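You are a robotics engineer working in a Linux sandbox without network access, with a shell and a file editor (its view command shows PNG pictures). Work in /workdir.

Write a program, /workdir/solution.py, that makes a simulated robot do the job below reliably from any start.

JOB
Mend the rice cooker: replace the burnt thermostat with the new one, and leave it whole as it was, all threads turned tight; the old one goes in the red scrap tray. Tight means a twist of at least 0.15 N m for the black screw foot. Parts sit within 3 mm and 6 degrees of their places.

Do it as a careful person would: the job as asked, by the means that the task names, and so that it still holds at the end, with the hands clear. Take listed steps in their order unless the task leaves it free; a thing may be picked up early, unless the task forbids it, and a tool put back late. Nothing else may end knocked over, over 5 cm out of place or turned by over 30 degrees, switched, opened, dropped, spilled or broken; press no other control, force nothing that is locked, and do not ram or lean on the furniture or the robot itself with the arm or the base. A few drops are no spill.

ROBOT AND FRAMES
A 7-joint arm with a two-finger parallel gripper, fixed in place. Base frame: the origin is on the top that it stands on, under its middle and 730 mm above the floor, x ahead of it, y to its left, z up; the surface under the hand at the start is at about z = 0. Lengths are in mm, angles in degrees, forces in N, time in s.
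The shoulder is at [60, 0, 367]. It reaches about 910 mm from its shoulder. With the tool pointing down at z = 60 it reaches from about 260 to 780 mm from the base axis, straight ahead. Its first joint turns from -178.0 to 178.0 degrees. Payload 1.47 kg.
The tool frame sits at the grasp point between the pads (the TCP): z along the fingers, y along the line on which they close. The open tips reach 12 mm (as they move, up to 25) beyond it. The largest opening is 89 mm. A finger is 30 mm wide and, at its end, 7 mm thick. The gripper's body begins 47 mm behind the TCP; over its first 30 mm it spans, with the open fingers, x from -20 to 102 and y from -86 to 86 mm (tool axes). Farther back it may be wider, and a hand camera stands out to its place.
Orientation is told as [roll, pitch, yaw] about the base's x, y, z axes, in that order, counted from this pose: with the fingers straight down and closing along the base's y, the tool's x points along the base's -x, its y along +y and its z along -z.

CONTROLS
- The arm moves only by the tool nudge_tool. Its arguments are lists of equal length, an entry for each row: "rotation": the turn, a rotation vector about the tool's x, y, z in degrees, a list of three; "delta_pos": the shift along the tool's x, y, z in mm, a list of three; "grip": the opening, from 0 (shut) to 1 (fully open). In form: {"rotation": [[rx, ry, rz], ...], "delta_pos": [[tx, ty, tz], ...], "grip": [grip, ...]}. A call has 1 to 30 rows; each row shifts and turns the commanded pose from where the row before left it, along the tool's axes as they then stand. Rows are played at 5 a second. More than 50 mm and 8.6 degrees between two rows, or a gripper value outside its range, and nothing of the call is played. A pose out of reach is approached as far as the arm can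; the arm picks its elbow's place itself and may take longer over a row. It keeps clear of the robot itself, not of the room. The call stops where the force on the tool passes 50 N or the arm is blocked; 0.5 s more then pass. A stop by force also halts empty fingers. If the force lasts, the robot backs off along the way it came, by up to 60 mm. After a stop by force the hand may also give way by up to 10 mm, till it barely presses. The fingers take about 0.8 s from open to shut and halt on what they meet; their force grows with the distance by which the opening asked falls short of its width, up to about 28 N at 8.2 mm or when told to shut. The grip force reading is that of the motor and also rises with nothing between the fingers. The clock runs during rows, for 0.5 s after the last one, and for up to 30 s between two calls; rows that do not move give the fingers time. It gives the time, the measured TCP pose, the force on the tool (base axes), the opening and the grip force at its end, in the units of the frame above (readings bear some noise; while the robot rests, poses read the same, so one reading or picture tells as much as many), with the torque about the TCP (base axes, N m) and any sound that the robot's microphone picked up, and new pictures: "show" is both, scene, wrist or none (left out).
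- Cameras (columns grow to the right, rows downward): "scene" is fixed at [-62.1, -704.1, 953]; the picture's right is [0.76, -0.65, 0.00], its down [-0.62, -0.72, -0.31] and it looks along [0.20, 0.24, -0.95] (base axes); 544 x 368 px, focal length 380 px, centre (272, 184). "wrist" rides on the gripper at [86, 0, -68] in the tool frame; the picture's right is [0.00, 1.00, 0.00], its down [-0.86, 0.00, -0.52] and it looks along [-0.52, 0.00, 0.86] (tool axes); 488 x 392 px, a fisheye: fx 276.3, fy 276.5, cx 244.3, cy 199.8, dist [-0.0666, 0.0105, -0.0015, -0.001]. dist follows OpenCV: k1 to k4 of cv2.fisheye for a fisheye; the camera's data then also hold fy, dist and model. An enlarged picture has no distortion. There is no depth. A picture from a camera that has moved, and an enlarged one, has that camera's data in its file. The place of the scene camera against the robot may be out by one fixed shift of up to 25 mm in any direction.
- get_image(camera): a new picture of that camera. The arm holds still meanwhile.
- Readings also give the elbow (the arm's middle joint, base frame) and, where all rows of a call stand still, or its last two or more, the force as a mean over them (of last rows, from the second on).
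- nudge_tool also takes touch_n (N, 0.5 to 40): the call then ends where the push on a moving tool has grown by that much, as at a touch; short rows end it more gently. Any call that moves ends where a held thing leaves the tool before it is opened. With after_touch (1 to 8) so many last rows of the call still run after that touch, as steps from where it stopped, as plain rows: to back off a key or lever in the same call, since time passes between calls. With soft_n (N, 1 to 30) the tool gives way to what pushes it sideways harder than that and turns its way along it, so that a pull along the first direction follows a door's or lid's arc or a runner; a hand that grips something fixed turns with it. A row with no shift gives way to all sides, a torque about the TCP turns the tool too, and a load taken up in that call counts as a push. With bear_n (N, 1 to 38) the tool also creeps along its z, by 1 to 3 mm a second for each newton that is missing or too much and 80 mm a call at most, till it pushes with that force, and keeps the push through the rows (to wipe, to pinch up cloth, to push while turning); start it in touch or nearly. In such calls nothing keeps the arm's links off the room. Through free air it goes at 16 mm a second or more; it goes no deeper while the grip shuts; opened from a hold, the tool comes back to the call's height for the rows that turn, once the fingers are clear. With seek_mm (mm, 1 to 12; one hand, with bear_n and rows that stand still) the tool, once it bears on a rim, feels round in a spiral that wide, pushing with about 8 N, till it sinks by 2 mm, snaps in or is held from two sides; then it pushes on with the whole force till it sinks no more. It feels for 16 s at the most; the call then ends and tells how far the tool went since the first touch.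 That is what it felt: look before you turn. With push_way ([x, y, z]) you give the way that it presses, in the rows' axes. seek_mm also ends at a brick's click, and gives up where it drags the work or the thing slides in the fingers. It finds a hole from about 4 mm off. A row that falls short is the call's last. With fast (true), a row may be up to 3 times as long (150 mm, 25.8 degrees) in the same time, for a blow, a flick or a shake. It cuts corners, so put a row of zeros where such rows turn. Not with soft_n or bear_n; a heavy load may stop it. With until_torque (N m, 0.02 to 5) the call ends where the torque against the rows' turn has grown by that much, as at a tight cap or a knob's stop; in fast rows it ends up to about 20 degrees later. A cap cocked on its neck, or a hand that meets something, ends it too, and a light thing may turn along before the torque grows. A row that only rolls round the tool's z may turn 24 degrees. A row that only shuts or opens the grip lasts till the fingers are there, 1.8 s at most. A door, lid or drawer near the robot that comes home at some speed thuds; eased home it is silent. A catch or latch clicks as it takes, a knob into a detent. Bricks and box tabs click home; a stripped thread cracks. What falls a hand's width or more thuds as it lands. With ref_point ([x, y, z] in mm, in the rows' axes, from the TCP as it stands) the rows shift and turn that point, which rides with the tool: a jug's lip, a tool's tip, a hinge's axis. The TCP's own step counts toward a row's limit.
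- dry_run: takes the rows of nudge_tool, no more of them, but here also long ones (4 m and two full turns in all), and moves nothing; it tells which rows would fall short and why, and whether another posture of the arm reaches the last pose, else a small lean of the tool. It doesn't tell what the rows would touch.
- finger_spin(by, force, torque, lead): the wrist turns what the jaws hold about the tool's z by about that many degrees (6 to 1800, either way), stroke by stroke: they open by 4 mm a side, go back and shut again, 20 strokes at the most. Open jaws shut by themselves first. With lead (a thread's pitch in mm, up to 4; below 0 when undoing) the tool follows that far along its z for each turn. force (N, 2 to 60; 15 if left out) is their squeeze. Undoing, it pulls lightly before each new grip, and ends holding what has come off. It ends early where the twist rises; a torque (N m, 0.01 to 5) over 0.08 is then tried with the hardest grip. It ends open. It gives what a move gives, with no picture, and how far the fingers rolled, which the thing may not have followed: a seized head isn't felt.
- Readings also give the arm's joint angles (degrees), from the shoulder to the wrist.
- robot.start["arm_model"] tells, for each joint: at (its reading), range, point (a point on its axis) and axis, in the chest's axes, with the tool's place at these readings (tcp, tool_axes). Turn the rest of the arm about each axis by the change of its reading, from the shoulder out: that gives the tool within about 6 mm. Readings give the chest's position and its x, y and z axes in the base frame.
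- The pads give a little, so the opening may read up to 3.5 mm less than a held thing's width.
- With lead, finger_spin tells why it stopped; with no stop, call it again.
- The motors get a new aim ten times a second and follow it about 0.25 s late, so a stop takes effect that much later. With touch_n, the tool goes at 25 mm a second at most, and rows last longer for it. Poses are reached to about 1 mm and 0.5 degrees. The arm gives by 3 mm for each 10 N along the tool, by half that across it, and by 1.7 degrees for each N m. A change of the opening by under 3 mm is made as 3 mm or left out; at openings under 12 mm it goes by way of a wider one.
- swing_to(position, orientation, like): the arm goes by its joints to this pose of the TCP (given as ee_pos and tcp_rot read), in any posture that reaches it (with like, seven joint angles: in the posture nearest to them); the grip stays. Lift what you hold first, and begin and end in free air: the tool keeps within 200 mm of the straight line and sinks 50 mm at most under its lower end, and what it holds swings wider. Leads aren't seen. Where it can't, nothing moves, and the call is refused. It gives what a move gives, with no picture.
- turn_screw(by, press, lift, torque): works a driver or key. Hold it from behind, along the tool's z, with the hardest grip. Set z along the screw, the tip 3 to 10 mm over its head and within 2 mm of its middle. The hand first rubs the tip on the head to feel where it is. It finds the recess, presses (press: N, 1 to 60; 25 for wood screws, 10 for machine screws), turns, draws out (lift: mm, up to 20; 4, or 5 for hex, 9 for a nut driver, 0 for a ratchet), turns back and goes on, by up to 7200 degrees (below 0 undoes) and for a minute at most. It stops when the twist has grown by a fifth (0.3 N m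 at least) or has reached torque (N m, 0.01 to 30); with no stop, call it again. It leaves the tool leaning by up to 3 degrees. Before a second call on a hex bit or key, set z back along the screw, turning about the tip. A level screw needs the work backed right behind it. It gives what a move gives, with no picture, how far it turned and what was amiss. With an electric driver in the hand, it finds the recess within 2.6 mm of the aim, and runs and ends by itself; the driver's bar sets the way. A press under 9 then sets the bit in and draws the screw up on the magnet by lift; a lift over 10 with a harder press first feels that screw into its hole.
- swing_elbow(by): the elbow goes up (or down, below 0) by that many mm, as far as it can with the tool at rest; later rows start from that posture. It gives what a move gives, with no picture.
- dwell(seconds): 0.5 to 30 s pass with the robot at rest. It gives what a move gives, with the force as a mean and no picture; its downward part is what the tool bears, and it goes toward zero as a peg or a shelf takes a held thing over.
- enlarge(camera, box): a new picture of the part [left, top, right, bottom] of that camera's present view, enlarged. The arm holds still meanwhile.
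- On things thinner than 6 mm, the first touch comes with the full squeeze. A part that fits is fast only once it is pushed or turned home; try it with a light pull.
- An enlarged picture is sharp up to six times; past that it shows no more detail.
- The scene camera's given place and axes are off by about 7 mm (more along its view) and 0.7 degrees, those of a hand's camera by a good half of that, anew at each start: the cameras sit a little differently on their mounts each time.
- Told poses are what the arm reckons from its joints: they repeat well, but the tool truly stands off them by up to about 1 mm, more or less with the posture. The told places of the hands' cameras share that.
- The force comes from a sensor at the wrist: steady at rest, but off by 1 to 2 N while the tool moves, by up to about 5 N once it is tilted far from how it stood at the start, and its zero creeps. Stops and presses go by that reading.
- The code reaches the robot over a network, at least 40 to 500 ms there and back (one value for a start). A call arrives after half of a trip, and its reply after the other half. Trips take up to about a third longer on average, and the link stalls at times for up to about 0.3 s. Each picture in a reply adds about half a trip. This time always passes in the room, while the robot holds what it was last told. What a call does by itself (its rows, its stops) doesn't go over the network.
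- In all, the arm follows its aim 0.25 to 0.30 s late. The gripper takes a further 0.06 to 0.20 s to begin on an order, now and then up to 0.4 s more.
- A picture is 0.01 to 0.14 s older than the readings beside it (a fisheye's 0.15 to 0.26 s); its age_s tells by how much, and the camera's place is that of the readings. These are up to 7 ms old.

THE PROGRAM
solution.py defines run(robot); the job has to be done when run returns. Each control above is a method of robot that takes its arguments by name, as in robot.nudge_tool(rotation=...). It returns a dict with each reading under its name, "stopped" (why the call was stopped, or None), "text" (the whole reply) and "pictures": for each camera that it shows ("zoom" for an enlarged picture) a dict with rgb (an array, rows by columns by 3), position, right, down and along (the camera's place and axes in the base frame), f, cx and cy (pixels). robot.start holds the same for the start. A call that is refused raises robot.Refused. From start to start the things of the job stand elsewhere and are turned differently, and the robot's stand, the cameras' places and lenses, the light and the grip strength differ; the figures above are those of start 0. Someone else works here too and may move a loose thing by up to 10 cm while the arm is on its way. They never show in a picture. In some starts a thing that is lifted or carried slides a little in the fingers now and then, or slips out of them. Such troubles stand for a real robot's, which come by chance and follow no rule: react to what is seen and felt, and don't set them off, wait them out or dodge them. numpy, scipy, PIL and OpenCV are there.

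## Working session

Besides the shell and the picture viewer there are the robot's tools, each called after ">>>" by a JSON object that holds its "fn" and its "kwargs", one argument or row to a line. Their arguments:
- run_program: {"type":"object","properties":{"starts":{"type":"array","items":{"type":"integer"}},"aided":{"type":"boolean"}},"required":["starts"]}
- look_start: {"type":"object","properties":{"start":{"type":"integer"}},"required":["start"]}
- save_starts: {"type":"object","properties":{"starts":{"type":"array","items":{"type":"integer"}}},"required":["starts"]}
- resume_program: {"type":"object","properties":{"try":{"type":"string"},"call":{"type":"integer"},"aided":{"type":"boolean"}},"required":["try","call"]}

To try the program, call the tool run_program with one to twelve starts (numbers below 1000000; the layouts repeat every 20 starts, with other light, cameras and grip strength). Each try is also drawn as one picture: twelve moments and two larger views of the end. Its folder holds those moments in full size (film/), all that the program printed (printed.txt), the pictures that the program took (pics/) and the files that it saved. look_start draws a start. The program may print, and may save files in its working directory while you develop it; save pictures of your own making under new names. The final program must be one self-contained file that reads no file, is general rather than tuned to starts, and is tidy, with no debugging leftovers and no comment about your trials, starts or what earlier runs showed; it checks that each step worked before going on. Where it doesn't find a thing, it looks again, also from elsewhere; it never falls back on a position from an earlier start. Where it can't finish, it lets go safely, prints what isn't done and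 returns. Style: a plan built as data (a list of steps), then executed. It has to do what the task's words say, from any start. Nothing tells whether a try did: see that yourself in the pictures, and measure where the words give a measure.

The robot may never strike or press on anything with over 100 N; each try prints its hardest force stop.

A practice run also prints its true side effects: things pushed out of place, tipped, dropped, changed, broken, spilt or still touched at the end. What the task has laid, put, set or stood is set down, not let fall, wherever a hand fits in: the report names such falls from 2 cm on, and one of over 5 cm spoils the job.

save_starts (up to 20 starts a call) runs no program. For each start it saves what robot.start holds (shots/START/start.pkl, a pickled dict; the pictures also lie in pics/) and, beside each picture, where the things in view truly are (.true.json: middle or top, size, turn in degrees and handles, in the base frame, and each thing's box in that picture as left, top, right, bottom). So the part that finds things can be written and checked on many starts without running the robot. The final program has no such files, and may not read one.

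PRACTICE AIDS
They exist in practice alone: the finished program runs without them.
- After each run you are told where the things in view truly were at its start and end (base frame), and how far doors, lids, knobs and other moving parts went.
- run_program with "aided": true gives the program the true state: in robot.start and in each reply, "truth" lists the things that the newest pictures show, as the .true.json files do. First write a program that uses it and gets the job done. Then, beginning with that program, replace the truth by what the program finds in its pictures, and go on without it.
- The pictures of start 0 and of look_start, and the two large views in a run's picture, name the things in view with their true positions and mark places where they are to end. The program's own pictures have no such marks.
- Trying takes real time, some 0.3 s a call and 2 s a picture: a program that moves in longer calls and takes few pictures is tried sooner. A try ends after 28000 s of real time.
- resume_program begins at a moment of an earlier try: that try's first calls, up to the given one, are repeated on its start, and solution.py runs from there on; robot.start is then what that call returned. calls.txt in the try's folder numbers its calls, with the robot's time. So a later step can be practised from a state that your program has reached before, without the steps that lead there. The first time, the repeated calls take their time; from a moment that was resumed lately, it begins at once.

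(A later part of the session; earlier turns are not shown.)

```bash
cd /workdir; cat src/50_job.py
```

```text
# ---------------------------------------------------------------- the job


class Job:
    """The steps of PLAN. Each one begins by looking, so it can be tried again whatever went wrong."""

    def __init__(self, robot):
        self.robot, self.arm, self.bench = robot, Arm(robot), Bench()
        self.cooker = None      # the pose that the shell has when it is on
        self.carried = None
        self.hold = None        # the pose of the gripped part in the tool frame
        self.attempt = 0
        self.parts = {f"foot {k + 1}": Part(FOOT, upright(stud, FOOT_SEAT - SHELL_SEAT)) for k, stud in enumerate(STUDS)}
        self.parts.update({
            "shell": Part(SHELL, upright((0, 0), 0)),
            "bridge": Part(BRIDGE, upright((0, 0), BRIDGE_SEAT - SHELL_SEAT, 90)),
            "spring": Part(SPRING, upright((0, 0), SPRING_SEAT - SHELL_SEAT, 90)),
            "burnt thermostat": Part(BURNT_THERMOSTAT, upright((0, 0), THERMOSTAT_SEAT - SHELL_SEAT, 90)),
            "new thermostat": Part(THERMOSTAT, upright((0, 0), THERMOSTAT_SEAT - SHELL_SEAT, 90)),
            "tray": Part(TRAY)})
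        self.shell, self.bridge, self.tray = (self.parts[name] for name in ("shell", "bridge", "tray"))

    def seat(self, part):
        return self.cooker @ part.seat

    # ------------------------------------------------------------ seeing

    def matches(self, kind, pose, share, view):
        """Whether a fit is good enough and has the kind's colour."""
        uv = view.project(pose.carry(kind.patches))
        colour = np.median(sample(view.smooth, uv), axis=0)
        return share > kind.share and kind.redness[0] < redness(colour) - self.bench.tint < kind.redness[1]

    def sight(self, kind, guess, spread):
        """Takes a close picture and returns the pose of a part that stands level near the guess, or None."""
        view = self.arm.look_at(guess.carry([0, 0, kind.height / 2]), min(kind.radius, 65) + spread + 5)
        step = math.degrees(2.5 / min(kind.radius, 50))
        yaws = guess.yaw + np.arange(0, kind.period or step, step)
        starts = search(kind.shape, view, plane(guess.place, spread, 1.5, guess.place[2]), yaws)
        if kind is SHELL and starts:
            starts = [starts[0] @ upright((0, 0), 0, yaw) for yaw in range(0, 120, 15)]
        fits = [fit(kind.shape, start, [view], SLIDING * [1, 1, 1, 1, 1, kind.period > 0], (2, 1, 0.6))
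                for start in starts]
        pose, share = max(fits, key=lambda result: result[1], default=(guess, 0))
        if not self.matches(kind, pose, share, view):
            return None
        return upright(pose.place, pose.place[2], guess.yaw + wrap(pose.yaw - guess.yaw, kind.period or 1))

    def scan(self, part, view):
        """Looks for a part all over the table that a wide picture shows."""
        kind, step = part.kind, 3.0 if part.kind.radius < 60 else 4.0
        grid = plane(view.place, 1.5 * view.place[2], step, 0)
        others = [(*other.pose.place[:2], 10, 9) for other in self.parts.values()
                  if other is not part and other.on_bench and other is not self.tray]
        table, middle = bare_table(view), view.project(grid + [0, 0, kind.height / 2])
        off = np.linalg.norm(plane((0, 0), step * round((kind.radius + 45) / step), step, 0), axis=-1)
        collar = ((off > kind.radius + 25) & (off < kind.radius + 45)).astype(np.float32)
        bare_round = cv2.filter2D(sample(table, view.project(grid)).astype(np.float32), -1, collar / collar.sum())
        could_be = view.sees(middle) & (sample(table, middle) == 0) & (bare_round > 0.15)
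        could_be &= gap_to(grid, others + [(*self.cooker.place[:2], 100, 9)]) > 0
        if kind is TRAY:
            could_be &= redness(sample(view.smooth, middle)) - self.bench.tint > TRAY.redness[0]
        yaws = np.arange(0, kind.period, 5) if kind in (BRIDGE, TRAY, SHELL) else [0]
        for guess in search(kind.shape, view, grid, yaws, could_be * (0.2 + bare_round)):
            pose = self.sight(kind, upright(guess.place, 0, part.pose.yaw if part.pose else guess.yaw), 12)
            if pose:
                part.pose = pose
                return True
        return False

    def lookouts(self, near):
        """High stances over that place, over the cooker and all round it."""
        ring_round = [self.cooker.place + 260 * heading(bearing(self.cooker.place) + k) for k in (90, -90, 45, -45, 0)]
        for k, xy in enumerate([near, self.cooker.place] + ring_round):
            out = np.array(xy[:2]) - SHOULDER[:2]
            xy = SHOULDER[:2] + out * np.clip(np.linalg.norm(out), 300, 600) / np.linalg.norm(out)
            rolls = sorted((0, 120, -120) if k < 2 else (90, -90), key=lambda roll: abs(roll - self.arm.roll))
            yield from (Stance(at(xy, SURVEY_HEIGHT), bearing(xy) - roll) for roll in rolls)

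    def hunt(self, part):
        """Finds a part that isn't where it was."""
        for stance in self.lookouts(part.pose.place if part.pose else self.cooker.place):
            self.arm.travel(stance)
            view = self.arm.look()
            self.bench.add(view)
            if self.scan(part, view):
                return
        raise Trouble("it is nowhere to be seen")

    def over_cooker(self, part):
        """Stands over the cooker as the part is gripped, and measures the cooker anew in that posture."""
        seat = self.seat(part)
        if part.kind is FOOT:
            stance = Stance(at(seat.place, 190), bearing(seat.place) - np.clip(self.arm.roll, -110, 110))
        else:
            faces = self.seat(self.bridge).yaw + np.array([0, 180])
            stance = min((Stance(at(seat.place, 190), face) for face in faces), key=lambda s: abs(wrist_roll(s)))
        self.arm.travel(stance)
        view = self.arm.look_at(self.cooker.carry([0, 0, 15]), 90)
        (closed, closed_share), (opened, open_share) = (fit(shape, self.cooker, [view], SLIDING * 0.5)
                                                        for shape in (VENTS, OPEN_COOKER))
        if max(closed_share, open_share) > 0.6:
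            self.cooker = closed if closed_share > open_share else opened

    def in_cooker(self, part):
        """Looks at a part's seat from over it; returns its pose if it is on or near the seat, else None."""
        kind, seat = part.kind, self.seat(part)
        view = self.arm.look_at(seat.carry([0, 0, kind.height / 2]), min(kind.radius, 65) + 14)
        freedom = {FOOT: np.array([0.4, 0.4, 3, 0, 0, 0]), SHELL: LOOSE}.get(kind, LOOSE * [0.6, 0.6, 0.5, 0.5, 0.5, kind.period > 0])
        yaws = range(0, 90, 10) if kind.shape is THERMOSTAT.shape else [0]
        starts = [seat @ upright((0, 0), 0, yaw) for yaw in yaws]
        fits = [fit(kind.shape, start, [view], freedom, (1.5, 1, 0.6)) for start in starts]
        pose, share = max(fits, key=lambda result: result[1])
        for lift in np.arange(3, kind.entry + 4, 3):
            other, other_share = fit(kind.shape, upright(seat.place, seat.place[2] + lift, pose.yaw), [view], freedom)
            if other_share > share + 0.08:
                pose, share = other, other_share
        return pose if self.matches(kind, pose, share, view) else None

    def seated(self, part):
        """Looks whether the part sits in its place, and notes where it is if it is about there."""
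        self.over_cooker(part)
        pose = self.in_cooker(part)
        if pose is None:
            return False
        part.pose, seat = pose, self.seat(part)
        return apart(pose.place, seat.place) < 2.6 and abs(pose.place[2] - seat.place[2]) < 2.2 and pose.lean < 4.5

    def locate(self, part):
        """Ends over the part, with its pose freshly seen."""
        if not part.on_bench:
            self.over_cooker(part)
            pose = self.in_cooker(part)
            if pose:
                part.pose = pose
                return
            self.hunt(part)
        for _ in range(4):
            stance = self.grasp_stance(part)
            self.arm.jaws(part.kind.opening)
            self.arm.travel(stance._replace(place=stance.place + [0, 0, 60]))
            pose = self.sight(part.kind, part.pose, 15)
            if pose is None:
                if not self.scan(part, self.arm.look()):
                    self.hunt(part)
                continue
            moved, part.pose = apart(pose.place, part.pose.place), pose
            if moved < 10:
                return
        raise Trouble("it can't be made out from close by")

    def check_hold(self):
        """Measures how the carried part now lies in the fingers."""
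        kind, tool = self.carried.kind, self.arm.tool
        guess = tool @ self.hold
        view = self.arm.look_at(guess.carry([0, 0, kind.height / 2]), min(kind.radius, 60) + 10)
        freedom = IN_FINGERS * [1, 1, 1, 1, 1, kind.period > 0]
        fits = [fit(kind.shape, guess.moved([0, 0, -slide]), [view], freedom, (2, 1, 0.6), tool.axes)
                for slide in np.arange(0, 13, 2.5)]
        pose, share = max(fits, key=lambda result: result[1] - 0.01 * np.linalg.norm(result[0].place - guess.place))
        if share > 0.7 * kind.share:
            self.hold = tool.inverse() @ pose

    # ------------------------------------------------------------ choosing where the hand goes

    def columns(self, without):
        x, y = self.cooker.place[:2]
        rows = [(x, y, 92, 131), (x, y, 110, 90), (x, y, 138, 40)]
        return rows + [row for part in self.parts.values() if part is not without and part.on_bench
                       for row in part.columns()]

    def easiest(self, stances, part, bonus=lambda stance: 0):
        """Of the stances in reach, the one that best keeps the hand clear and turns it least; None if there's none."""
        points, columns = hand_points(part.kind.opening), self.columns(part)

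        def merit(stance):
            hand = stance.place + points @ attitude(stance.face, stance.tilt).T
            clear = min(3 * gap_to(hand, columns).min(), self.bench.room(hand).min() + 15, 45)
            roll = wrist_roll(stance)
            effort = 0.02 * abs(roll - self.arm.roll) + 0.1 * max(0, abs(roll) - 110) + 0.8 * abs(stance.tilt)
            return clear - effort + bonus(stance)

        return max(filter(reachable, stances), key=merit, default=None)

    def grasps(self, part, tilt):
        kind, pose = part.kind, part.pose
        lowest = fingertip(kind.width) * math.cos(math.radians(tilt)) + 15 * math.sin(math.radians(tilt)) + 2.5
        for yaw in range(0, 360, 180 if kind is BRIDGE else 10):
            back = 12 * math.sin(math.radians(tilt)) * heading(pose.yaw + yaw)
            yield Stance(pose.place - back + [0, 0, max(kind.grip_height, lowest)], pose.yaw + yaw, tilt)

    def seatings(self, part, hold):
        """The stances in reach that put a part, held like that, into its seat."""
        seat, line_up = self.seat(part), self.seat(self.bridge).yaw
        turns = {FOOT: range(0, 360, 5), THERMOSTAT: range(0, 360, 90), SHELL: range(0, 360, 120)}
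        stances = [placing(hold, seat @ upright((0, 0), 0, yaw)) for yaw in turns.get(part.kind, (0, 180))]
        return [stance for stance in stances if reachable(stance) and abs(stance.tilt) < 9
                and abs(wrap(stance.face - line_up, 180)) <= part.kind.window]

    def grasp_stance(self, part):
        """How to grip a part on the bench: if it can be, so that the same grip puts it into its seat."""
        stances = [stance for tilt in (0, 12, 18, 24, 30, 36, 42) for stance in self.grasps(part, tilt)]
        stance = self.easiest(stances, part, lambda stance: 20 * (
            stance.tilt == 0 and bool(self.seatings(part, holding(stance, part.pose)))))
        if stance is None:
            raise Trouble("it is out of reach")
        return stance

    def free_spot(self, part, avoid=()):
        """The bare place nearest the cooker with room for the part and the hand; the shell's is set aside first."""
        if part is not self.shell and not self.shell.on_bench and self.shell.spot is None:
            self.shell.spot = self.free_spot(self.shell)
        radius, grid = part.kind.radius, plane(self.cooker.place, 550, 10, 0)
        taken = self.columns(part) + [(*xy, 35, 9) for xy in avoid]
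        if part is not self.shell and self.shell.spot is not None:
            taken.append((*self.shell.spot, SHELL.radius, 9))
        reach = np.linalg.norm(grid - at(SHOULDER, 0), axis=-1)
        way = np.linalg.norm(grid - at(self.cooker.place, 0), axis=-1)
        route = np.min([self.bench.room(grid + k * (at(self.cooker.place, 0) - grid)) for k in np.arange(0, 1, 0.1)], 0)
        spare = np.min([gap_to(grid, taken) - radius - (25 if part is self.shell else 45), route - max(radius + 20, 90),
                        way - 200, reach - 275, 640 - reach], 0)
        best = np.unravel_index(np.argmax(10 * np.minimum(spare, 0) - way), way.shape)
        if spare[best] < -28:
            raise Trouble("there is no room to set it down")
        return grid[best][:2]

    # ------------------------------------------------------------ handling

    def grip(self, part, stance):
        """Comes down round a part and shuts the fingers."""
        arm, kind = self.arm, part.kind
        arm.jaws(kind.opening)
        if abs(wrap(stance.face - arm.stance.face)) > 12 or apart(stance.place, arm.aim.place) > 15:
            arm.go(stance._replace(place=at(stance.place, arm.aim.place[2])))
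        overlap = kind.height + fingertip(kind.opening) - kind.grip_height
        arm.settle(stance._replace(place=stance.place + [0, 0, overlap + 3]))
        if arm.lower(stance.place[2], pace=4) and arm.tool.place[2] > stance.place[2] + 2.5:
            raise Trouble("the fingers met something on the way down")
        arm.clasp(kind.width)
        self.hold = arm.tool.inverse() @ part.pose
        self.hold.place[1] = 0

    def pick(self, part):
        """Takes a part that has just been seen, and lifts it free."""
        arm, kind, pose = self.arm, part.kind, part.pose
        if part.on_bench:
            self.grip(part, self.grasp_stance(part))
        else:
            face = arm.stance.face
            if kind is FOOT:
                face = bearing(pose.place) - STROKE_END
            elif kind is BRIDGE:
                face = pose.yaw + 180 * round((face - pose.yaw) / 180)
            self.grip(part, Stance(pose.place + [0, 0, kind.grip_height], face))
            if kind is FOOT:
                self.unscrew()
            if arm.shift([0, 0, 16], pace=1.5 if kind is BRIDGE else 4):
                raise Trouble("it doesn't come off")
        self.carried = part

    def carry(self, stance, above):
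        """Brings the carried part over the place of a stance and looks at how it is held."""
        height = max(TRAVEL_HEIGHT, CLEAR_OF_COOKER + np.linalg.norm(self.hold.place))
        self.arm.travel(stance._replace(place=stance.place + [0, 0, above]), height)
        self.check_hold()

    def release(self, opening=None):
        part, self.carried = self.carried, None
        pose = self.arm.tool @ self.hold
        self.arm.unload()
        self.arm.jaws(opening or part.kind.opening)
        return pose

    def set_down(self, stance):
        """Lowers the carried part until it stands; tells whether it got down to where it should."""
        self.arm.go(stance._replace(place=at(stance.place, self.arm.aim.place[2])), wait=1)
        if not self.arm.lower(stance.place[2] + 4, pace=5) and not self.arm.lower(stance.place[2] - 9):
            raise Trouble("it meets nothing to stand on")
        return self.arm.tool.place[2] < stance.place[2] + 7.5

    def park(self):
        """Sets the carried part down on a free spot."""
        part, blocked = self.carried, []
        for _ in range(3):
            spot = self.free_spot(part, blocked)
            stance = self.easiest([placing(self.hold, upright(spot, 0, yaw)) for yaw in range(0, 360, 10)], part)
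            if stance:
                target = upright(spot, 0, (Pose(stance.place, attitude(*stance[1:])) @ self.hold).yaw)
                self.carry(stance, 35)
                if self.set_down(placing(self.hold, target)):
                    pose = self.release()
                    part.pose, part.spot = upright(pose.place, 0, pose.yaw), None
                    return
            blocked.append(spot)
        raise Trouble("every spot that looked free was taken")

    def fetch(self, part):
        """Ends with the part in the fingers, held so that it can go into its seat, and over that seat."""
        for _ in range(3):
            self.locate(part)
            self.pick(part)
            if self.seatings(part, self.hold):
                self.carry(self.seating(part), part.kind.entry + 22)
                if self.seatings(part, self.hold):
                    return
            self.park()
        raise Trouble("it can't be gripped as its seat needs it")

    def seating(self, part):
        best_roll = -STROKE_END if part.kind is FOOT else 0
        return min(self.seatings(part, self.hold), key=lambda stance: abs(wrist_roll(stance) - best_roll))

    def insert(self, part, short):
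        """Lowers the carried part into its seat, feeling about if it stops more than `short` over it."""
        arm, stance = self.arm, self.seating(part)
        tries = [np.zeros(3)] + [radius * heading(stance.face + yaw) for radius in (1.3, 2.6)
                                 for yaw in (0, 180, 90, 270, 45, 225, 135, 315)]
        start = stance.place[2] + part.kind.entry + 3
        for aside in tries:
            arm.settle(stance._replace(place=at(stance.place + aside, start)))
            if not arm.lower(stance.place[2] - 5):
                raise Trouble("it meets no seat")
            if arm.tool.place[2] < stance.place[2] + short:
                return
            start = arm.tool.place[2] + 2.5
            arm.shift([0, 0, start - arm.aim.place[2]])
        raise Trouble("it doesn't go into its seat")

    # ------------------------------------------------------------ threads

    def threaded(self):
        """Tries the gripped foot with a light pull."""
        arm = self.arm
        arm.rest(2)
        before = arm.push
        arm.shift([0, 0, 2.2 + max(0, before) / 3.3], wait=2)
        caught = arm.push < min(before, 0) - 2 or arm.push < -4.5
        if caught:
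            arm.unload()
        return caught

    def fresh_grip(self, roll):
        """Opens, rolls the wrist back to that angle and shuts again."""
        arm = self.arm
        arm.jaws(FOOT.opening)
        arm.spin(roll - arm.roll)
        arm.clasp(FOOT.width)

    def unscrew(self):
        arm = self.arm
        for _ in range(16):
            stroke = -STROKE_END - arm.roll
            if arm.spin(stroke, stroke / 360 * THREAD_PITCH):
                raise Trouble("the foot is stuck")
            if not self.threaded():
                return
            self.fresh_grip(STROKE_END)
        raise Trouble("the foot doesn't come off its thread")

    def screw_home(self, foot):
        """Turns the gripped foot down its stud until it is tight."""
        arm, lowest, idle = self.arm, FOOT_SEAT + FOOT.grip_height - 0.7, 0
        for _ in range(20):
            stroke = STROKE_END - arm.roll
            sink = np.clip(arm.aim.place[2] - lowest, 0, stroke / 360 * THREAD_PITCH)
            if arm.spin(stroke, sink, until_torque=0.1) and self.tighten():
                return
            if self.carried and self.threaded():
                foot.pose, self.carried = self.seat(foot), None
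            elif self.carried:
                idle += 1
                if idle > 3 or not arm.lower(arm.aim.place[2] - 9):
                    raise Trouble("the thread doesn't take")
            self.fresh_grip(-STROKE_END)
        raise Trouble("the foot doesn't get tight")

    def tighten(self):
        """Goes on in small turns while the twist builds up; tells whether it got tight."""
        twists = [self.arm.now["wrist_torque"][2]]
        for _ in range(12):
            if self.arm.roll > ROLL_RANGE:
                return False
            self.arm.spin(3.5)
            twists.append(self.arm.now["wrist_torque"][2])
            if np.mean(twists[-2:]) > TIGHT:
                return True
            if len(twists) > 4 and max(twists[-4:]) < 0.08:
                return False
        return np.mean(sorted(twists)[-4:]) > 0.75 * TIGHT

    # ------------------------------------------------------------ the steps

    def cooker_guess(self):
        """Roughly where the cooker is: from the first pictures, else by looking round from high up."""
        views = [View(self.robot.start["pictures"]["scene"]), self.arm.view(self.robot.start["pictures"]["wrist"])]
        if self.attempt < 2:
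            found = sorted((guess for view in views for guess in cooker_guesses(view)), key=lambda guess: -guess[0])
            if found and found[0][0] > 0.58 - 0.1 * self.attempt:
                return found[0]
        first = bearing(self.robot.start["ee_pos"])
        for swing in (0, 35, 70, -35, -70, 105, -105):
            if abs(first + swing) < 150:
                self.arm.travel(Stance(at(SHOULDER + 430 * heading(first + swing), SURVEY_HEIGHT + 40), first + swing))
                found = cooker_guesses(self.arm.look())
                if found and found[0][0] > 0.55:
                    return found[0]
        raise Trouble("the cooker is nowhere to be seen")

    def survey(self, _):
        """Finds the cooker, calibrates the hand camera on it, maps the table and finds the tray and the new part."""
        arm, (_, xy, yaw) = self.arm, self.cooker_guess()
        guess, wide, close, poses = upright(xy, SHELL_SEAT, yaw), [], [], []
        rolls = np.array([120, 0, -120]) * (1 if arm.roll > 0 else -1)
        for height, roll in [(SURVEY_HEIGHT, roll) for roll in rolls] + [(190, roll) for roll in rolls[::-1]]:
            face, high = bearing(xy) - roll, height == SURVEY_HEIGHT
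            arm.travel(Stance(at(guess.place, height) + 20 * high * heading(face), face))
            if high:
                wide.append(arm.look())
            view = arm.look_at(guess.carry([0, 0, 23]), 115 if high else 85)
            starts = search(CLOSED_SHELL, view, plane(guess.place, 18 if poses else 48, 1.5, SHELL_SEAT),
                            guess.yaw + np.arange(-12, 12.1, 2))
            fits = [fit(CLOSED_SHELL, start, [view], [3, 3, 6, 0, 0, 3]) for start in starts]
            pose, share = max(fits, key=lambda result: result[1], default=(guess, 0))
            if share > 0.55:
                close.append(view)
                poses.append(pose)
                guess = upright(np.mean([pose.place for pose in poses], 0), SHELL_SEAT, pose.yaw)
            elif not poses:
                raise Trouble("the cooker isn't where it seemed to be")
        mount, cooker, share = calibrate(VENTS, poses, close)
        if len(poses) < 4 or share < 0.7:
            raise Trouble("the hand camera can't be calibrated")
        arm.mount, self.cooker = mount, cooker
        for view in wide:
            view.remount(mount)
            self.bench.add(view)
        self.bench.know(cooker.place, 142)
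        for part in (self.tray, self.parts["new thermostat"]):
            self.hunt(part)
            self.bench.know(part.pose.place, part.kind.radius + 22)

    def line_up_with_bridge(self):
        """The shell looks the same three ways round; the bridge tells which way the inside lies."""
        self.over_cooker(self.bridge)
        view = self.arm.look_at(self.seat(self.bridge).place, 60)
        yaw = max((0, 120, 240), key=lambda yaw: fit(
            BRIDGE.shape, self.cooker @ upright((0, 0), 0, yaw) @ self.bridge.seat, [view], SLIDING * 0.5)[1])
        for part in self.parts.values():
            if part.kind in (BRIDGE, SPRING, THERMOSTAT, BURNT_THERMOSTAT):
                part.seat = upright((0, 0), 0, yaw) @ part.seat

    def take_off(self, part):
        if part is self.bridge and part.pose is None:
            self.line_up_with_bridge()
        self.locate(part)
        if not part.on_bench:
            self.pick(part)
            self.park()

    def in_tray(self, part):
        x, y, z = self.tray.pose.inverse().carry(part.pose.place)
        return abs(x) < 40 and abs(y) < 28 and z < 10

    def look_at_tray(self):
        """Stands over the tray, wherever it now is."""
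        for _ in range(3):
            centre = at(self.tray.pose.place, TRAVEL_HEIGHT + 10)
            stance = self.easiest([Stance(centre + back * heading(face), face, tilt) for face in range(0, 360, 15)
                                   for back, tilt in ((-25, 0), (-60, 0), (-120, 0), (-120, 20))], self.tray)
            if stance:
                self.arm.travel(stance)
                pose = self.sight(TRAY, self.tray.pose, 15)
                if pose:
                    self.tray.pose = pose
                    return
            self.hunt(self.tray)
        raise Trouble("the tray can't be made out")

    def lies_in_tray(self, part):
        self.look_at_tray()
        pose = self.sight(part.kind, self.tray.pose.moved([0, 0, TRAY_FLOOR]), 39)
        if pose:
            part.pose = pose
        return pose is not None and self.in_tray(part)

    def scrap(self, part):
        if part.pose is not None and self.lies_in_tray(part):
            return
        self.locate(part)
        self.pick(part)
        self.look_at_tray()
        self.check_hold()
        options = []
        for along, yaw in itertools.product((0, -14, 14), range(0, 360, 10)):
            level = placing(self.hold, self.tray.pose @ upright((along, 0), TRAY_FLOOR, yaw))
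            for lean in range(0, 40, 5):
                axes, rim = attitude(level.face, level.tilt + lean), part.kind.radius * math.sin(math.radians(lean))
                middle = self.tray.pose.carry([along, 0, TRAY_FLOOR + rim])
                options.append(Stance(middle - axes @ self.hold.place, level.face, level.tilt + lean))
        stance = self.easiest(options, part)
        if stance is None:
            raise Trouble("the tray is out of reach")
        self.arm.travel(stance._replace(place=stance.place + [0, 0, 40]))
        if not self.set_down(stance):
            raise Trouble("it doesn't get down into the tray")
        part.pose = upright(self.release(part.kind.width + 8).place, TRAY_FLOOR)
        if not self.lies_in_tray(part):
            raise Trouble("it isn't seen in the tray")

    def put_in(self, part):
        if self.seated(part):
            return
        self.fetch(part)
        self.insert(part, 2.5)
        part.pose = self.release()
        if not self.seated(part):
            raise Trouble("it doesn't sit in its place")

    def clip_on(self, part):
        arm = self.arm
        arm.heard = ""
        self.over_cooker(part)
        self.fetch(part)
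        self.insert(part, 4.0)
        free = arm.push - 3
        for _ in range(14):
            if "snap" in arm.heard or arm.push - free > 38 or arm.shift([0, 0, -1.2], wait=1):
                break
        part.pose = self.release()
        if "snap" not in arm.heard:
            raise Trouble("it didn't click")
        if not self.seated(part):
            raise Trouble("it doesn't sit in its place")

    def screw_on(self, foot):
        self.over_cooker(foot)
        pose = self.in_cooker(foot)
        if pose:
            self.grip(foot, Stance(pose.place + [0, 0, FOOT.grip_height], bearing(pose.place) + STROKE_END))
            foot.pose = pose
        else:
            self.fetch(foot)
            self.insert(foot, FOOT.entry + 3)
        self.screw_home(foot)
        self.arm.jaws(FOOT.opening)
        if not self.seated(foot):
            self.take_off(foot)
            raise Trouble("it went tight before it was down")

    def recover(self):
        """Frees the hand: what it carries is set down, what is fast is let go."""
        arm = self.arm
        try:
            if self.carried and arm.held:
                self.park()
        except Trouble as trouble:
            print(f"  setting it down: {trouble}")
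        if self.carried and not arm.held:
            below = arm.tool @ self.hold
            over_cooker = apart(below.place, self.cooker.place) < 90
            self.carried.pose = upright(below.place, SHELL_SEAT if over_cooker else 0, below.yaw)
        elif self.carried:
            arm.lower(20, pace=4)
        self.carried = None
        arm.unload()
        arm.jaws(max(arm.opening, arm.now["grip_width"] + 9))
        arm.shift([0, 0, max(1, TRAVEL_HEIGHT - arm.aim.place[2])])

    def do(self, action, name):
        """Carries out one step; tells whether it is done."""
        for self.attempt in range(ATTEMPTS):
            try:
                getattr(self, action)(self.parts.get(name))
                return True
            except (Trouble, self.robot.Refused) as trouble:
                print(f"{action} {name}: {trouble}")
                self.recover()
        return False


def holding(stance, pose):
    """The pose that a part has in the tool frame when it is gripped from that stance."""
    return Pose(stance.place, attitude(stance.face, stance.tilt)).inverse() @ pose


def placing(hold, pose):
    """The stance that brings a part, held like that, to the pose."""
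    face, tilt = face_and_tilt(pose.axes @ hold.axes.T)
    tilt = tilt if abs(tilt) > 1.5 else 0.0
    return Stance(pose.place - attitude(face, tilt) @ hold.place, face, tilt)


def run(robot):
    job = Job(robot)
    for number, (action, name) in enumerate(PLAN):
        if not job.do(action, name):
            print("Not done:", "; ".join(f"{action} {name}" for action, name in PLAN[number:]))
            break
    else:
        print("The rice cooker is mended.")
    job.arm.shift([0, 0, max(1, SURVEY_HEIGHT - job.arm.aim.place[2])])
```

```bash
cd /workdir; cat src/10_view.py src/20_fit.py
```

```text
# ---------------------------------------------------------------- geometry


def turn(axis, degrees):
    return Rotation.from_euler(axis, degrees, degrees=True).as_matrix()


def heading(degrees):
    return np.array([math.cos(math.radians(degrees)), math.sin(math.radians(degrees)), 0.0])


def wrap(angle, period=360.0):
    return (angle + period / 2) % period - period / 2


def at(xy, z):
    return np.array([xy[0], xy[1], z], float)


def apart(a, b):
    return math.hypot(a[0] - b[0], a[1] - b[1])


def sample(image, uv):
    """Bilinear look-up at an array of pixel places."""
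    flat = np.clip(uv.reshape(-1, 2), -1e4, 1e4).astype(np.float32)
    count = len(flat)
    flat = np.concatenate([flat, np.zeros((-count % 1024, 2), np.float32)]).reshape(-1, 1024, 2)
    out = cv2.remap(image, flat, None, cv2.INTER_LINEAR, borderMode=cv2.BORDER_REPLICATE)
    return out.reshape(flat.shape[0] * 1024, -1)[:count].reshape(uv.shape[:-1] + image.shape[2:])


class Lens:
    """A camera at one place: maps base-frame points to pixels."""

    def __init__(self, data, size, mount=None):
        self.told_place = np.array(data["position"], float)
        self.told_axes = np.array([data["right"], data["down"], data["along"]], float).T
        self.focal = np.array([data["f"], data.get("fy", data["f"])])
        self.centre = np.array([data["cx"], data["cy"]]) - 0.5
        self.dist = data.get("dist") if data.get("model") == "fisheye" else None
        self.size = np.array(size)
        self.remount(np.zeros(6) if mount is None else mount)

    def remount(self, mount):
        """Corrects the told pose by a shift (mm) and a turn (degrees) in the camera's axes."""
        self.place = self.told_place + self.told_axes @ mount[:3]
        self.axes = self.told_axes @ Rotation.from_rotvec(mount[3:], degrees=True).as_matrix()

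    def project(self, points):
        q = (points - self.place) @ self.axes
        if self.dist is None:
            scale = 1 / np.maximum(q[..., 2], 1e-3)
        else:
            off = np.maximum(np.hypot(q[..., 0], q[..., 1]), 1e-9)
            angle = np.minimum(np.arctan2(off, q[..., 2]), 1.5)
            scale = angle * np.polyval([*self.dist[::-1], 1], angle ** 2) / off
        return q[..., :2] * scale[..., None] * self.focal + self.centre

    def inside(self, uv, rim=2):
        ok = np.all((uv > rim) & (uv < self.size - 1 - rim), axis=-1)
        if self.dist is not None:
            ok &= np.linalg.norm(uv - self.centre, axis=-1) < FISHEYE_RADIUS
        return ok

    def pixels_per_mm(self, point):
        return self.focal[0] / np.linalg.norm(point - self.place)


class View(Lens):
    """A picture with its camera; `blind` is where the hand covers it."""

    def __init__(self, picture, mount=None, hand=()):
        self.rgb = np.asarray(picture["rgb"], np.float32)[..., :3]
        super().__init__(picture, self.rgb.shape[1::-1], mount)
        self.blind = np.zeros(self.rgb.shape[:2], np.uint8)
        for corners in hand:
            outline = cv2.convexHull(np.clip(self.project(corners), -4000, 4000).astype(np.int32))
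            cv2.fillConvexPoly(self.blind, outline, 255)
        self.smooth = cv2.GaussianBlur(self.rgb, (0, 0), 1.0)
        self.tone = np.sqrt(self.smooth + 4)
        self.grain = 3 * float(np.median(np.sqrt((np.diff(self.tone, axis=1) ** 2).mean(-1)))) + 0.01

    def slack(self, point):
        """How many pixels an edge may lie off its shape."""
        return max(0.8, 0.3 * self.pixels_per_mm(point))

    def sees(self, uv):
        return self.inside(uv) & (sample(self.blind, uv) == 0)

    def flatten(self, grid):
        """The colours of a grid of base-frame points, and which of them are in sight."""
        uv = self.project(grid)
        return sample(self.smooth, uv), self.sees(uv)


def plane(centre, half, step, z):
    """A level grid of points, indexed [x, y]."""
    line = np.arange(-half, half + step / 2, step)
    x, y = np.meshgrid(centre[0] + line, centre[1] + line, indexing="ij")
    return np.dstack([x, y, np.full_like(x, z, float)])


def peaks(score, count, spacing):
    """Indices of the highest well-separated local maxima."""
    top = score == ndimage.maximum_filter(score, size=2 * int(spacing) + 1)
    found = np.argwhere(top & (score > 0))
    return [tuple(i) for i in found[np.argsort(-score[tuple(found.T)])[:count]]]


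def cooker_guesses(view):
    """Places where a picture shows a pale disc with three dark feet: (match, place, yaw), best first."""
    step = 4.0
    grid = plane((0, 0), 900, step, FOOT_SEAT + 8)
    colour, seen = view.flatten(grid)
    grey = np.where(seen, np.sqrt(colour[..., :2].mean(-1)), 8).astype(np.float32)
    patch = plane((0, 0), 84, step, 0)
    disc = (np.linalg.norm(patch, axis=-1) < 82).astype(np.float32)
    count = disc.sum()
    mean = cv2.filter2D(grey, -1, disc) / count
    spread = np.sqrt(np.maximum(cv2.filter2D(grey * grey, -1, disc) / count - mean ** 2, 0)) + 0.3
    matches = []
    for yaw in range(0, 120, 6):
        feet = np.min([np.linalg.norm(patch - STUD_CIRCLE * heading(yaw + k), axis=-1) for k in (0, 120, 240)], 0)
        mask = np.clip((feet - 14) / step + 0.5, 0, 1)
        mask = (mask - mask[disc > 0].mean()) / mask[disc > 0].std() * disc
        matches.append(cv2.filter2D(grey, -1, mask.astype(np.float32)) / count / spread)
    best = np.max(matches, 0) * seen * (mean > np.percentile(grey[seen], 40))
    return [(best[i], grid[i][:2], 6.0 * np.argmax([m[i] for m in matches])) for i in peaks(best, 3, 20)]


def bare_table(view):
    """The pixels that show bare table: the largest plain stretch, and others like it."""
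    level = np.log(cv2.GaussianBlur(view.rgb, (0, 0), 1.3) + 12)
    slope = np.sqrt(sum(np.gradient(level, axis=axis) ** 2 for axis in (0, 1)).mean(-1))
    pixels = np.dstack(np.indices(slope.shape)[::-1]).astype(float)
    plain = (slope < 0.016) & view.inside(pixels) & (view.blind == 0) & (view.smooth.mean(-1) > 35)
    plain = cv2.morphologyEx(plain.astype(np.uint8), cv2.MORPH_OPEN, np.ones((5, 5), np.uint8))
    count, labels, stats, _ = cv2.connectedComponentsWithStats(plain, connectivity=4)
    if count < 2:
        return plain
    large = [k for k in 1 + np.argsort(-stats[1:, cv2.CC_STAT_AREA]) if stats[k, cv2.CC_STAT_AREA] > 2500]
    tones = [np.median(level[labels == k], axis=0) for k in large]
    alike = [k for k, tone in zip(large, tones) if np.ptp(tone - tones[0]) < 0.06 and (tone - tones[0]).mean() > -0.5]
    return cv2.dilate(np.isin(labels, alike).astype(np.uint8), np.ones((3, 3), np.uint8))


# ---------------------------------------------------------------- fitting shapes to pictures


class Pose:
    """A place with axes."""

    def __init__(self, place, axes=np.eye(3)):
        self.place, self.axes = np.array(place, float), axes

    def __matmul__(self, other):
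        return Pose(self.carry(other.place), self.axes @ other.axes)

    def carry(self, points):
        return self.place + np.asarray(points, float) @ self.axes.T

    def inverse(self):
        return Pose(-self.place @ self.axes, self.axes.T)

    def moved(self, by):
        return Pose(self.place + by, self.axes)

    @property
    def yaw(self):
        return math.degrees(math.atan2(self.axes[1, 0], self.axes[0, 0]))

    @property
    def lean(self):
        return math.degrees(math.acos(min(1.0, self.axes[2, 2])))


def upright(xy, z, yaw=0.0):
    return Pose(at(xy, z), turn("z", yaw))


def ring(radius, z, sign=0, centre=(0, 0), count=40):
    """Edge rows (point, direction, sign); sign 1 says that the inside is the darker."""
    angle = np.arange(count) * 2 * math.pi / count
    cos, sin, one = np.cos(angle), np.sin(angle), np.ones(count)
    return np.column_stack([centre[0] + radius * cos, centre[1] + radius * sin, z * one, -sin, cos, 0 * one, sign * one])


def line(start, end, sign=0, spacing=3.0):
    start, end = np.array(start, float), np.array(end, float)
    length = np.linalg.norm(end - start)
    count = max(1, round(length / spacing))
    return np.array([[*(start + (k + 0.5) / count * (end - start)), *(end - start) / length, sign] for k in range(count)])


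def oblong(x0, x1, y0, y1, z, sign=0, yaw=0.0, spacing=3.0):
    points = np.array([[x0, y0, z], [x1, y0, z], [x1, y1, z], [x0, y1, z]]) @ turn("z", yaw).T
    return np.vstack([line(points[k - 1], points[k], sign, spacing) for k in range(4)])


class Shape:
    """A part's edges, with the upright drums (x, y, radius, low, high) and boxes that can hide them."""

    def __init__(self, edges, drums=(), boxes=(), flanks=()):
        self.edges, self.drums, self.boxes, self.flanks = np.vstack(edges), drums, boxes, flanks

    def seen_from(self, eye):
        rows = [self.edges]
        for radius, low, high, sign in self.flanks:
            if math.hypot(*eye[:2]) > 1.5 * radius:
                toward = math.degrees(math.atan2(eye[1], eye[0]))
                aside = math.degrees(math.acos(radius / math.hypot(*eye[:2])))
                left, right = radius * heading(toward - aside), radius * heading(toward + aside)
                rows += [line(at(left, high), at(left, low), sign), line(at(right, low), at(right, high), sign)]
        rows = np.vstack(rows)
        ray = eye - rows[:, :3]
        ray /= np.linalg.norm(ray, axis=1, keepdims=True)
        probe = rows[:, None, :3] + ray[:, None] * np.geomspace(1, 40, 14)[:, None]
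        hidden = np.zeros(probe.shape[:2], bool)
        for x, y, radius, low, high in self.drums:
            hidden |= (np.hypot(probe[..., 0] - x, probe[..., 1] - y) < radius) & (low < probe[..., 2]) & (probe[..., 2] < high)
        for low, high in self.boxes:
            hidden |= np.all((probe > low) & (probe < high), axis=-1)
        return rows[~hidden.any(1)]


def trace(rows, pose, view):
    """Where edges fall in a picture, and their normals there (toward the brighter side)."""
    uv = view.project(pose.carry(rows[:, :3]))
    along = view.project(pose.carry(rows[:, :3] + 0.1 * rows[:, 3:6])) - uv
    along /= np.linalg.norm(along, axis=1, keepdims=True) + 1e-9
    return uv, np.column_stack([-along[:, 1], along[:, 0]])


def nearest_edges(shape, pose, view, reach):
    """Matches the shape's edges with the picture's, up to `reach` mm away."""
    rows = shape.seen_from(pose.inverse().carry(view.place))
    uv, normal = trace(rows, pose, view)
    span = max(2.5, reach * view.pixels_per_mm(pose.place))
    offsets = np.arange(-math.ceil(span) - 1, math.ceil(span) + 1.1, 0.5)
    across = uv[:, None] + offsets[:, None] * normal[:, None]
    keep = view.sees(across).all(1)
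    rows, uv, normal, across = rows[keep], uv[keep], normal[keep], across[keep]
    if not len(rows):
        return rows[:, :3], uv, normal, np.zeros(0)
    side = 1.5 * normal[:, None, ::-1] * [1, -1]
    profile = sum(sample(view.tone, across + k * side) for k in (-1, 0, 1)) / 3
    slope = profile[:, 2:] - profile[:, :-2]
    steep = np.sqrt((slope ** 2).mean(-1)) * (rows[:, 6:7] * slope.sum(-1) >= 0)
    crest = (steep[:, 1:-1] >= steep[:, :-2]) & (steep[:, 1:-1] > steep[:, 2:])
    merit = crest * np.sqrt(steep[:, 1:-1]) * np.exp(-(offsets[2:-2] / span) ** 2)
    best, each = merit.argmax(1), np.arange(len(rows))
    before, top, after = (steep[each, best + k] for k in range(3))
    offset = offsets[best + 2] + np.clip(0.25 * (after - before) / (2 * top - before - after + 1e-6), -0.5, 0.5)
    weight = crest[each, best] * top ** 2 / (top ** 2 + view.grain ** 2)
    return rows[:, :3], uv + offset[:, None] * normal, normal, weight


def fit(shape, pose, views, freedom, reaches=(3, 2, 1, 0.6), frame=np.eye(3), mount=None):
    """Refines a pose; `freedom` is the likely error of its shift and turn along the frame's axes.

    Returns the pose and the share of its edges that the pictures bear out. A `mount` is refined along, in place.
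    """
    freedom = np.concatenate([freedom, np.zeros(6) if mount is None else MOUNT_PLAY])
    free, first_mount = freedom > 0, None if mount is None else mount.copy()

    def apply(x):
        change = np.zeros(12)
        change[free] = x * freedom[free]
        if mount is not None:
            mount[:] = first_mount + change[6:]
            for view in views:
                view.remount(mount)
        turned = Rotation.from_rotvec(frame @ change[3:6], degrees=True).as_matrix()
        return Pose(pose.place + frame @ change[:3], turned @ pose.axes)

    def gaps(x):
        trial = apply(x)
        return np.concatenate([((view.project(trial.carry(points)) - found) * normal).sum(1) / view.slack(trial.place)
                               for view, (points, found, normal, _) in zip(views, matches)])

    x = np.zeros(free.sum())
    for reach in reaches:
        matches = [nearest_edges(shape, apply(x), view, reach) for view in views]
        weights = np.concatenate([match[3] for match in matches])
        if len(weights) < 12:
            return pose, 0.0
        for width in (3 * reach, 2 * reach, 1.5 * reach, 1.5 * reach):
            gap = gaps(x)
            slopes = np.column_stack([(gaps(x + step) - gap) / 0.01 for step in 0.01 * np.eye(len(x))])
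            trust = 0.5 * weights / (1 + (gap / max(1.0, width)) ** 2) ** 2
            x -= np.linalg.solve(slopes.T @ (trust[:, None] * slopes) + np.eye(len(x)), slopes.T @ (trust * gap) + x)
    share = float(np.mean(weights * (np.abs(gaps(x)) < 1.3)))
    return apply(x), share


def search(shape, view, grid, yaws, likely=1.0):
    """The three upright poses on a level grid at which the picture's edges run most like the shape's."""
    step = grid[1, 0, 0] - grid[0, 0, 0]
    allowed = view.inside(view.project(grid), -60) & (likely > 0)
    if not allowed.any():
        return []
    blur = max(1.0, 0.55 * step * view.pixels_per_mm(grid[allowed].mean(0)))
    down, right = np.gradient(cv2.GaussianBlur(np.sqrt(view.rgb + 4), (0, 0), blur) * blur, axis=(0, 1))
    xx, yy, xy = (right * right).mean(-1), (down * down).mean(-1), (right * down).mean(-1)
    field = np.dstack([xx - yy, 2 * xy]) / (xx + yy + 0.012)[..., None] * (view.blind == 0)[..., None]
    field = np.pad(field[1:-1, 1:-1], ((1, 1), (1, 1), (0, 0))).astype(np.float32)
    scores = np.zeros((len(yaws),) + grid.shape[:2])
    side = max(1, round(70 / step))
    for i, j in itertools.product(range(0, grid.shape[0], side), range(0, grid.shape[1], side)):
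        tile = slice(i, i + side), slice(j, j + side)
        places = grid[tile][allowed[tile]]
        for score, yaw in zip(scores, yaws if len(places) else ()):
            pose = Pose(places.mean(0), turn("z", yaw))
            rows = shape.seen_from(pose.inverse().carry(view.place))
            rows = rows[::math.ceil(len(rows) / 110)]
            nx, ny = trace(rows, pose, view)[1].T
            found = sample(field, view.project(places[:, None] + rows[:, :3] @ pose.axes.T))
            score[tile][allowed[tile]] = (found[..., 0] * (nx * nx - ny * ny) + found[..., 1] * 2 * nx * ny).mean(1)
    return [Pose(grid[i], turn("z", yaws[scores[:, i[0], i[1]].argmax()])) for i in peaks(scores.max(0) * likely, 3, 2)]


def calibrate(shape, poses, views):
    """The hand camera's mount and a thing's one pose, from the poses that it seemed to have in several views."""
    points = shape.edges[::9, :3]
    seemed = [view.project(pose.carry(points)) for pose, view in zip(poses, views)]

    def gaps(x):
        for view in views:
            view.remount(x[:6])
        places = upright(x[6:8], SHELL_SEAT, x[8]).carry(points)
        return np.concatenate([(view.project(places) - uv).ravel() for view, uv in zip(views, seemed)]
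                              + [3 * x[:6] / MOUNT_PLAY])

    x = least_squares(gaps, [0] * 6 + [*poses[0].place[:2], poses[0].yaw], loss="soft_l1").x
    gaps(x)
    mount = x[:6].copy()
    pose, share = fit(shape, upright(x[6:8], SHELL_SEAT, x[8]), views, SLIDING, (2, 1, 0.6, 0.6), mount=mount)
    return mount, pose, share
```

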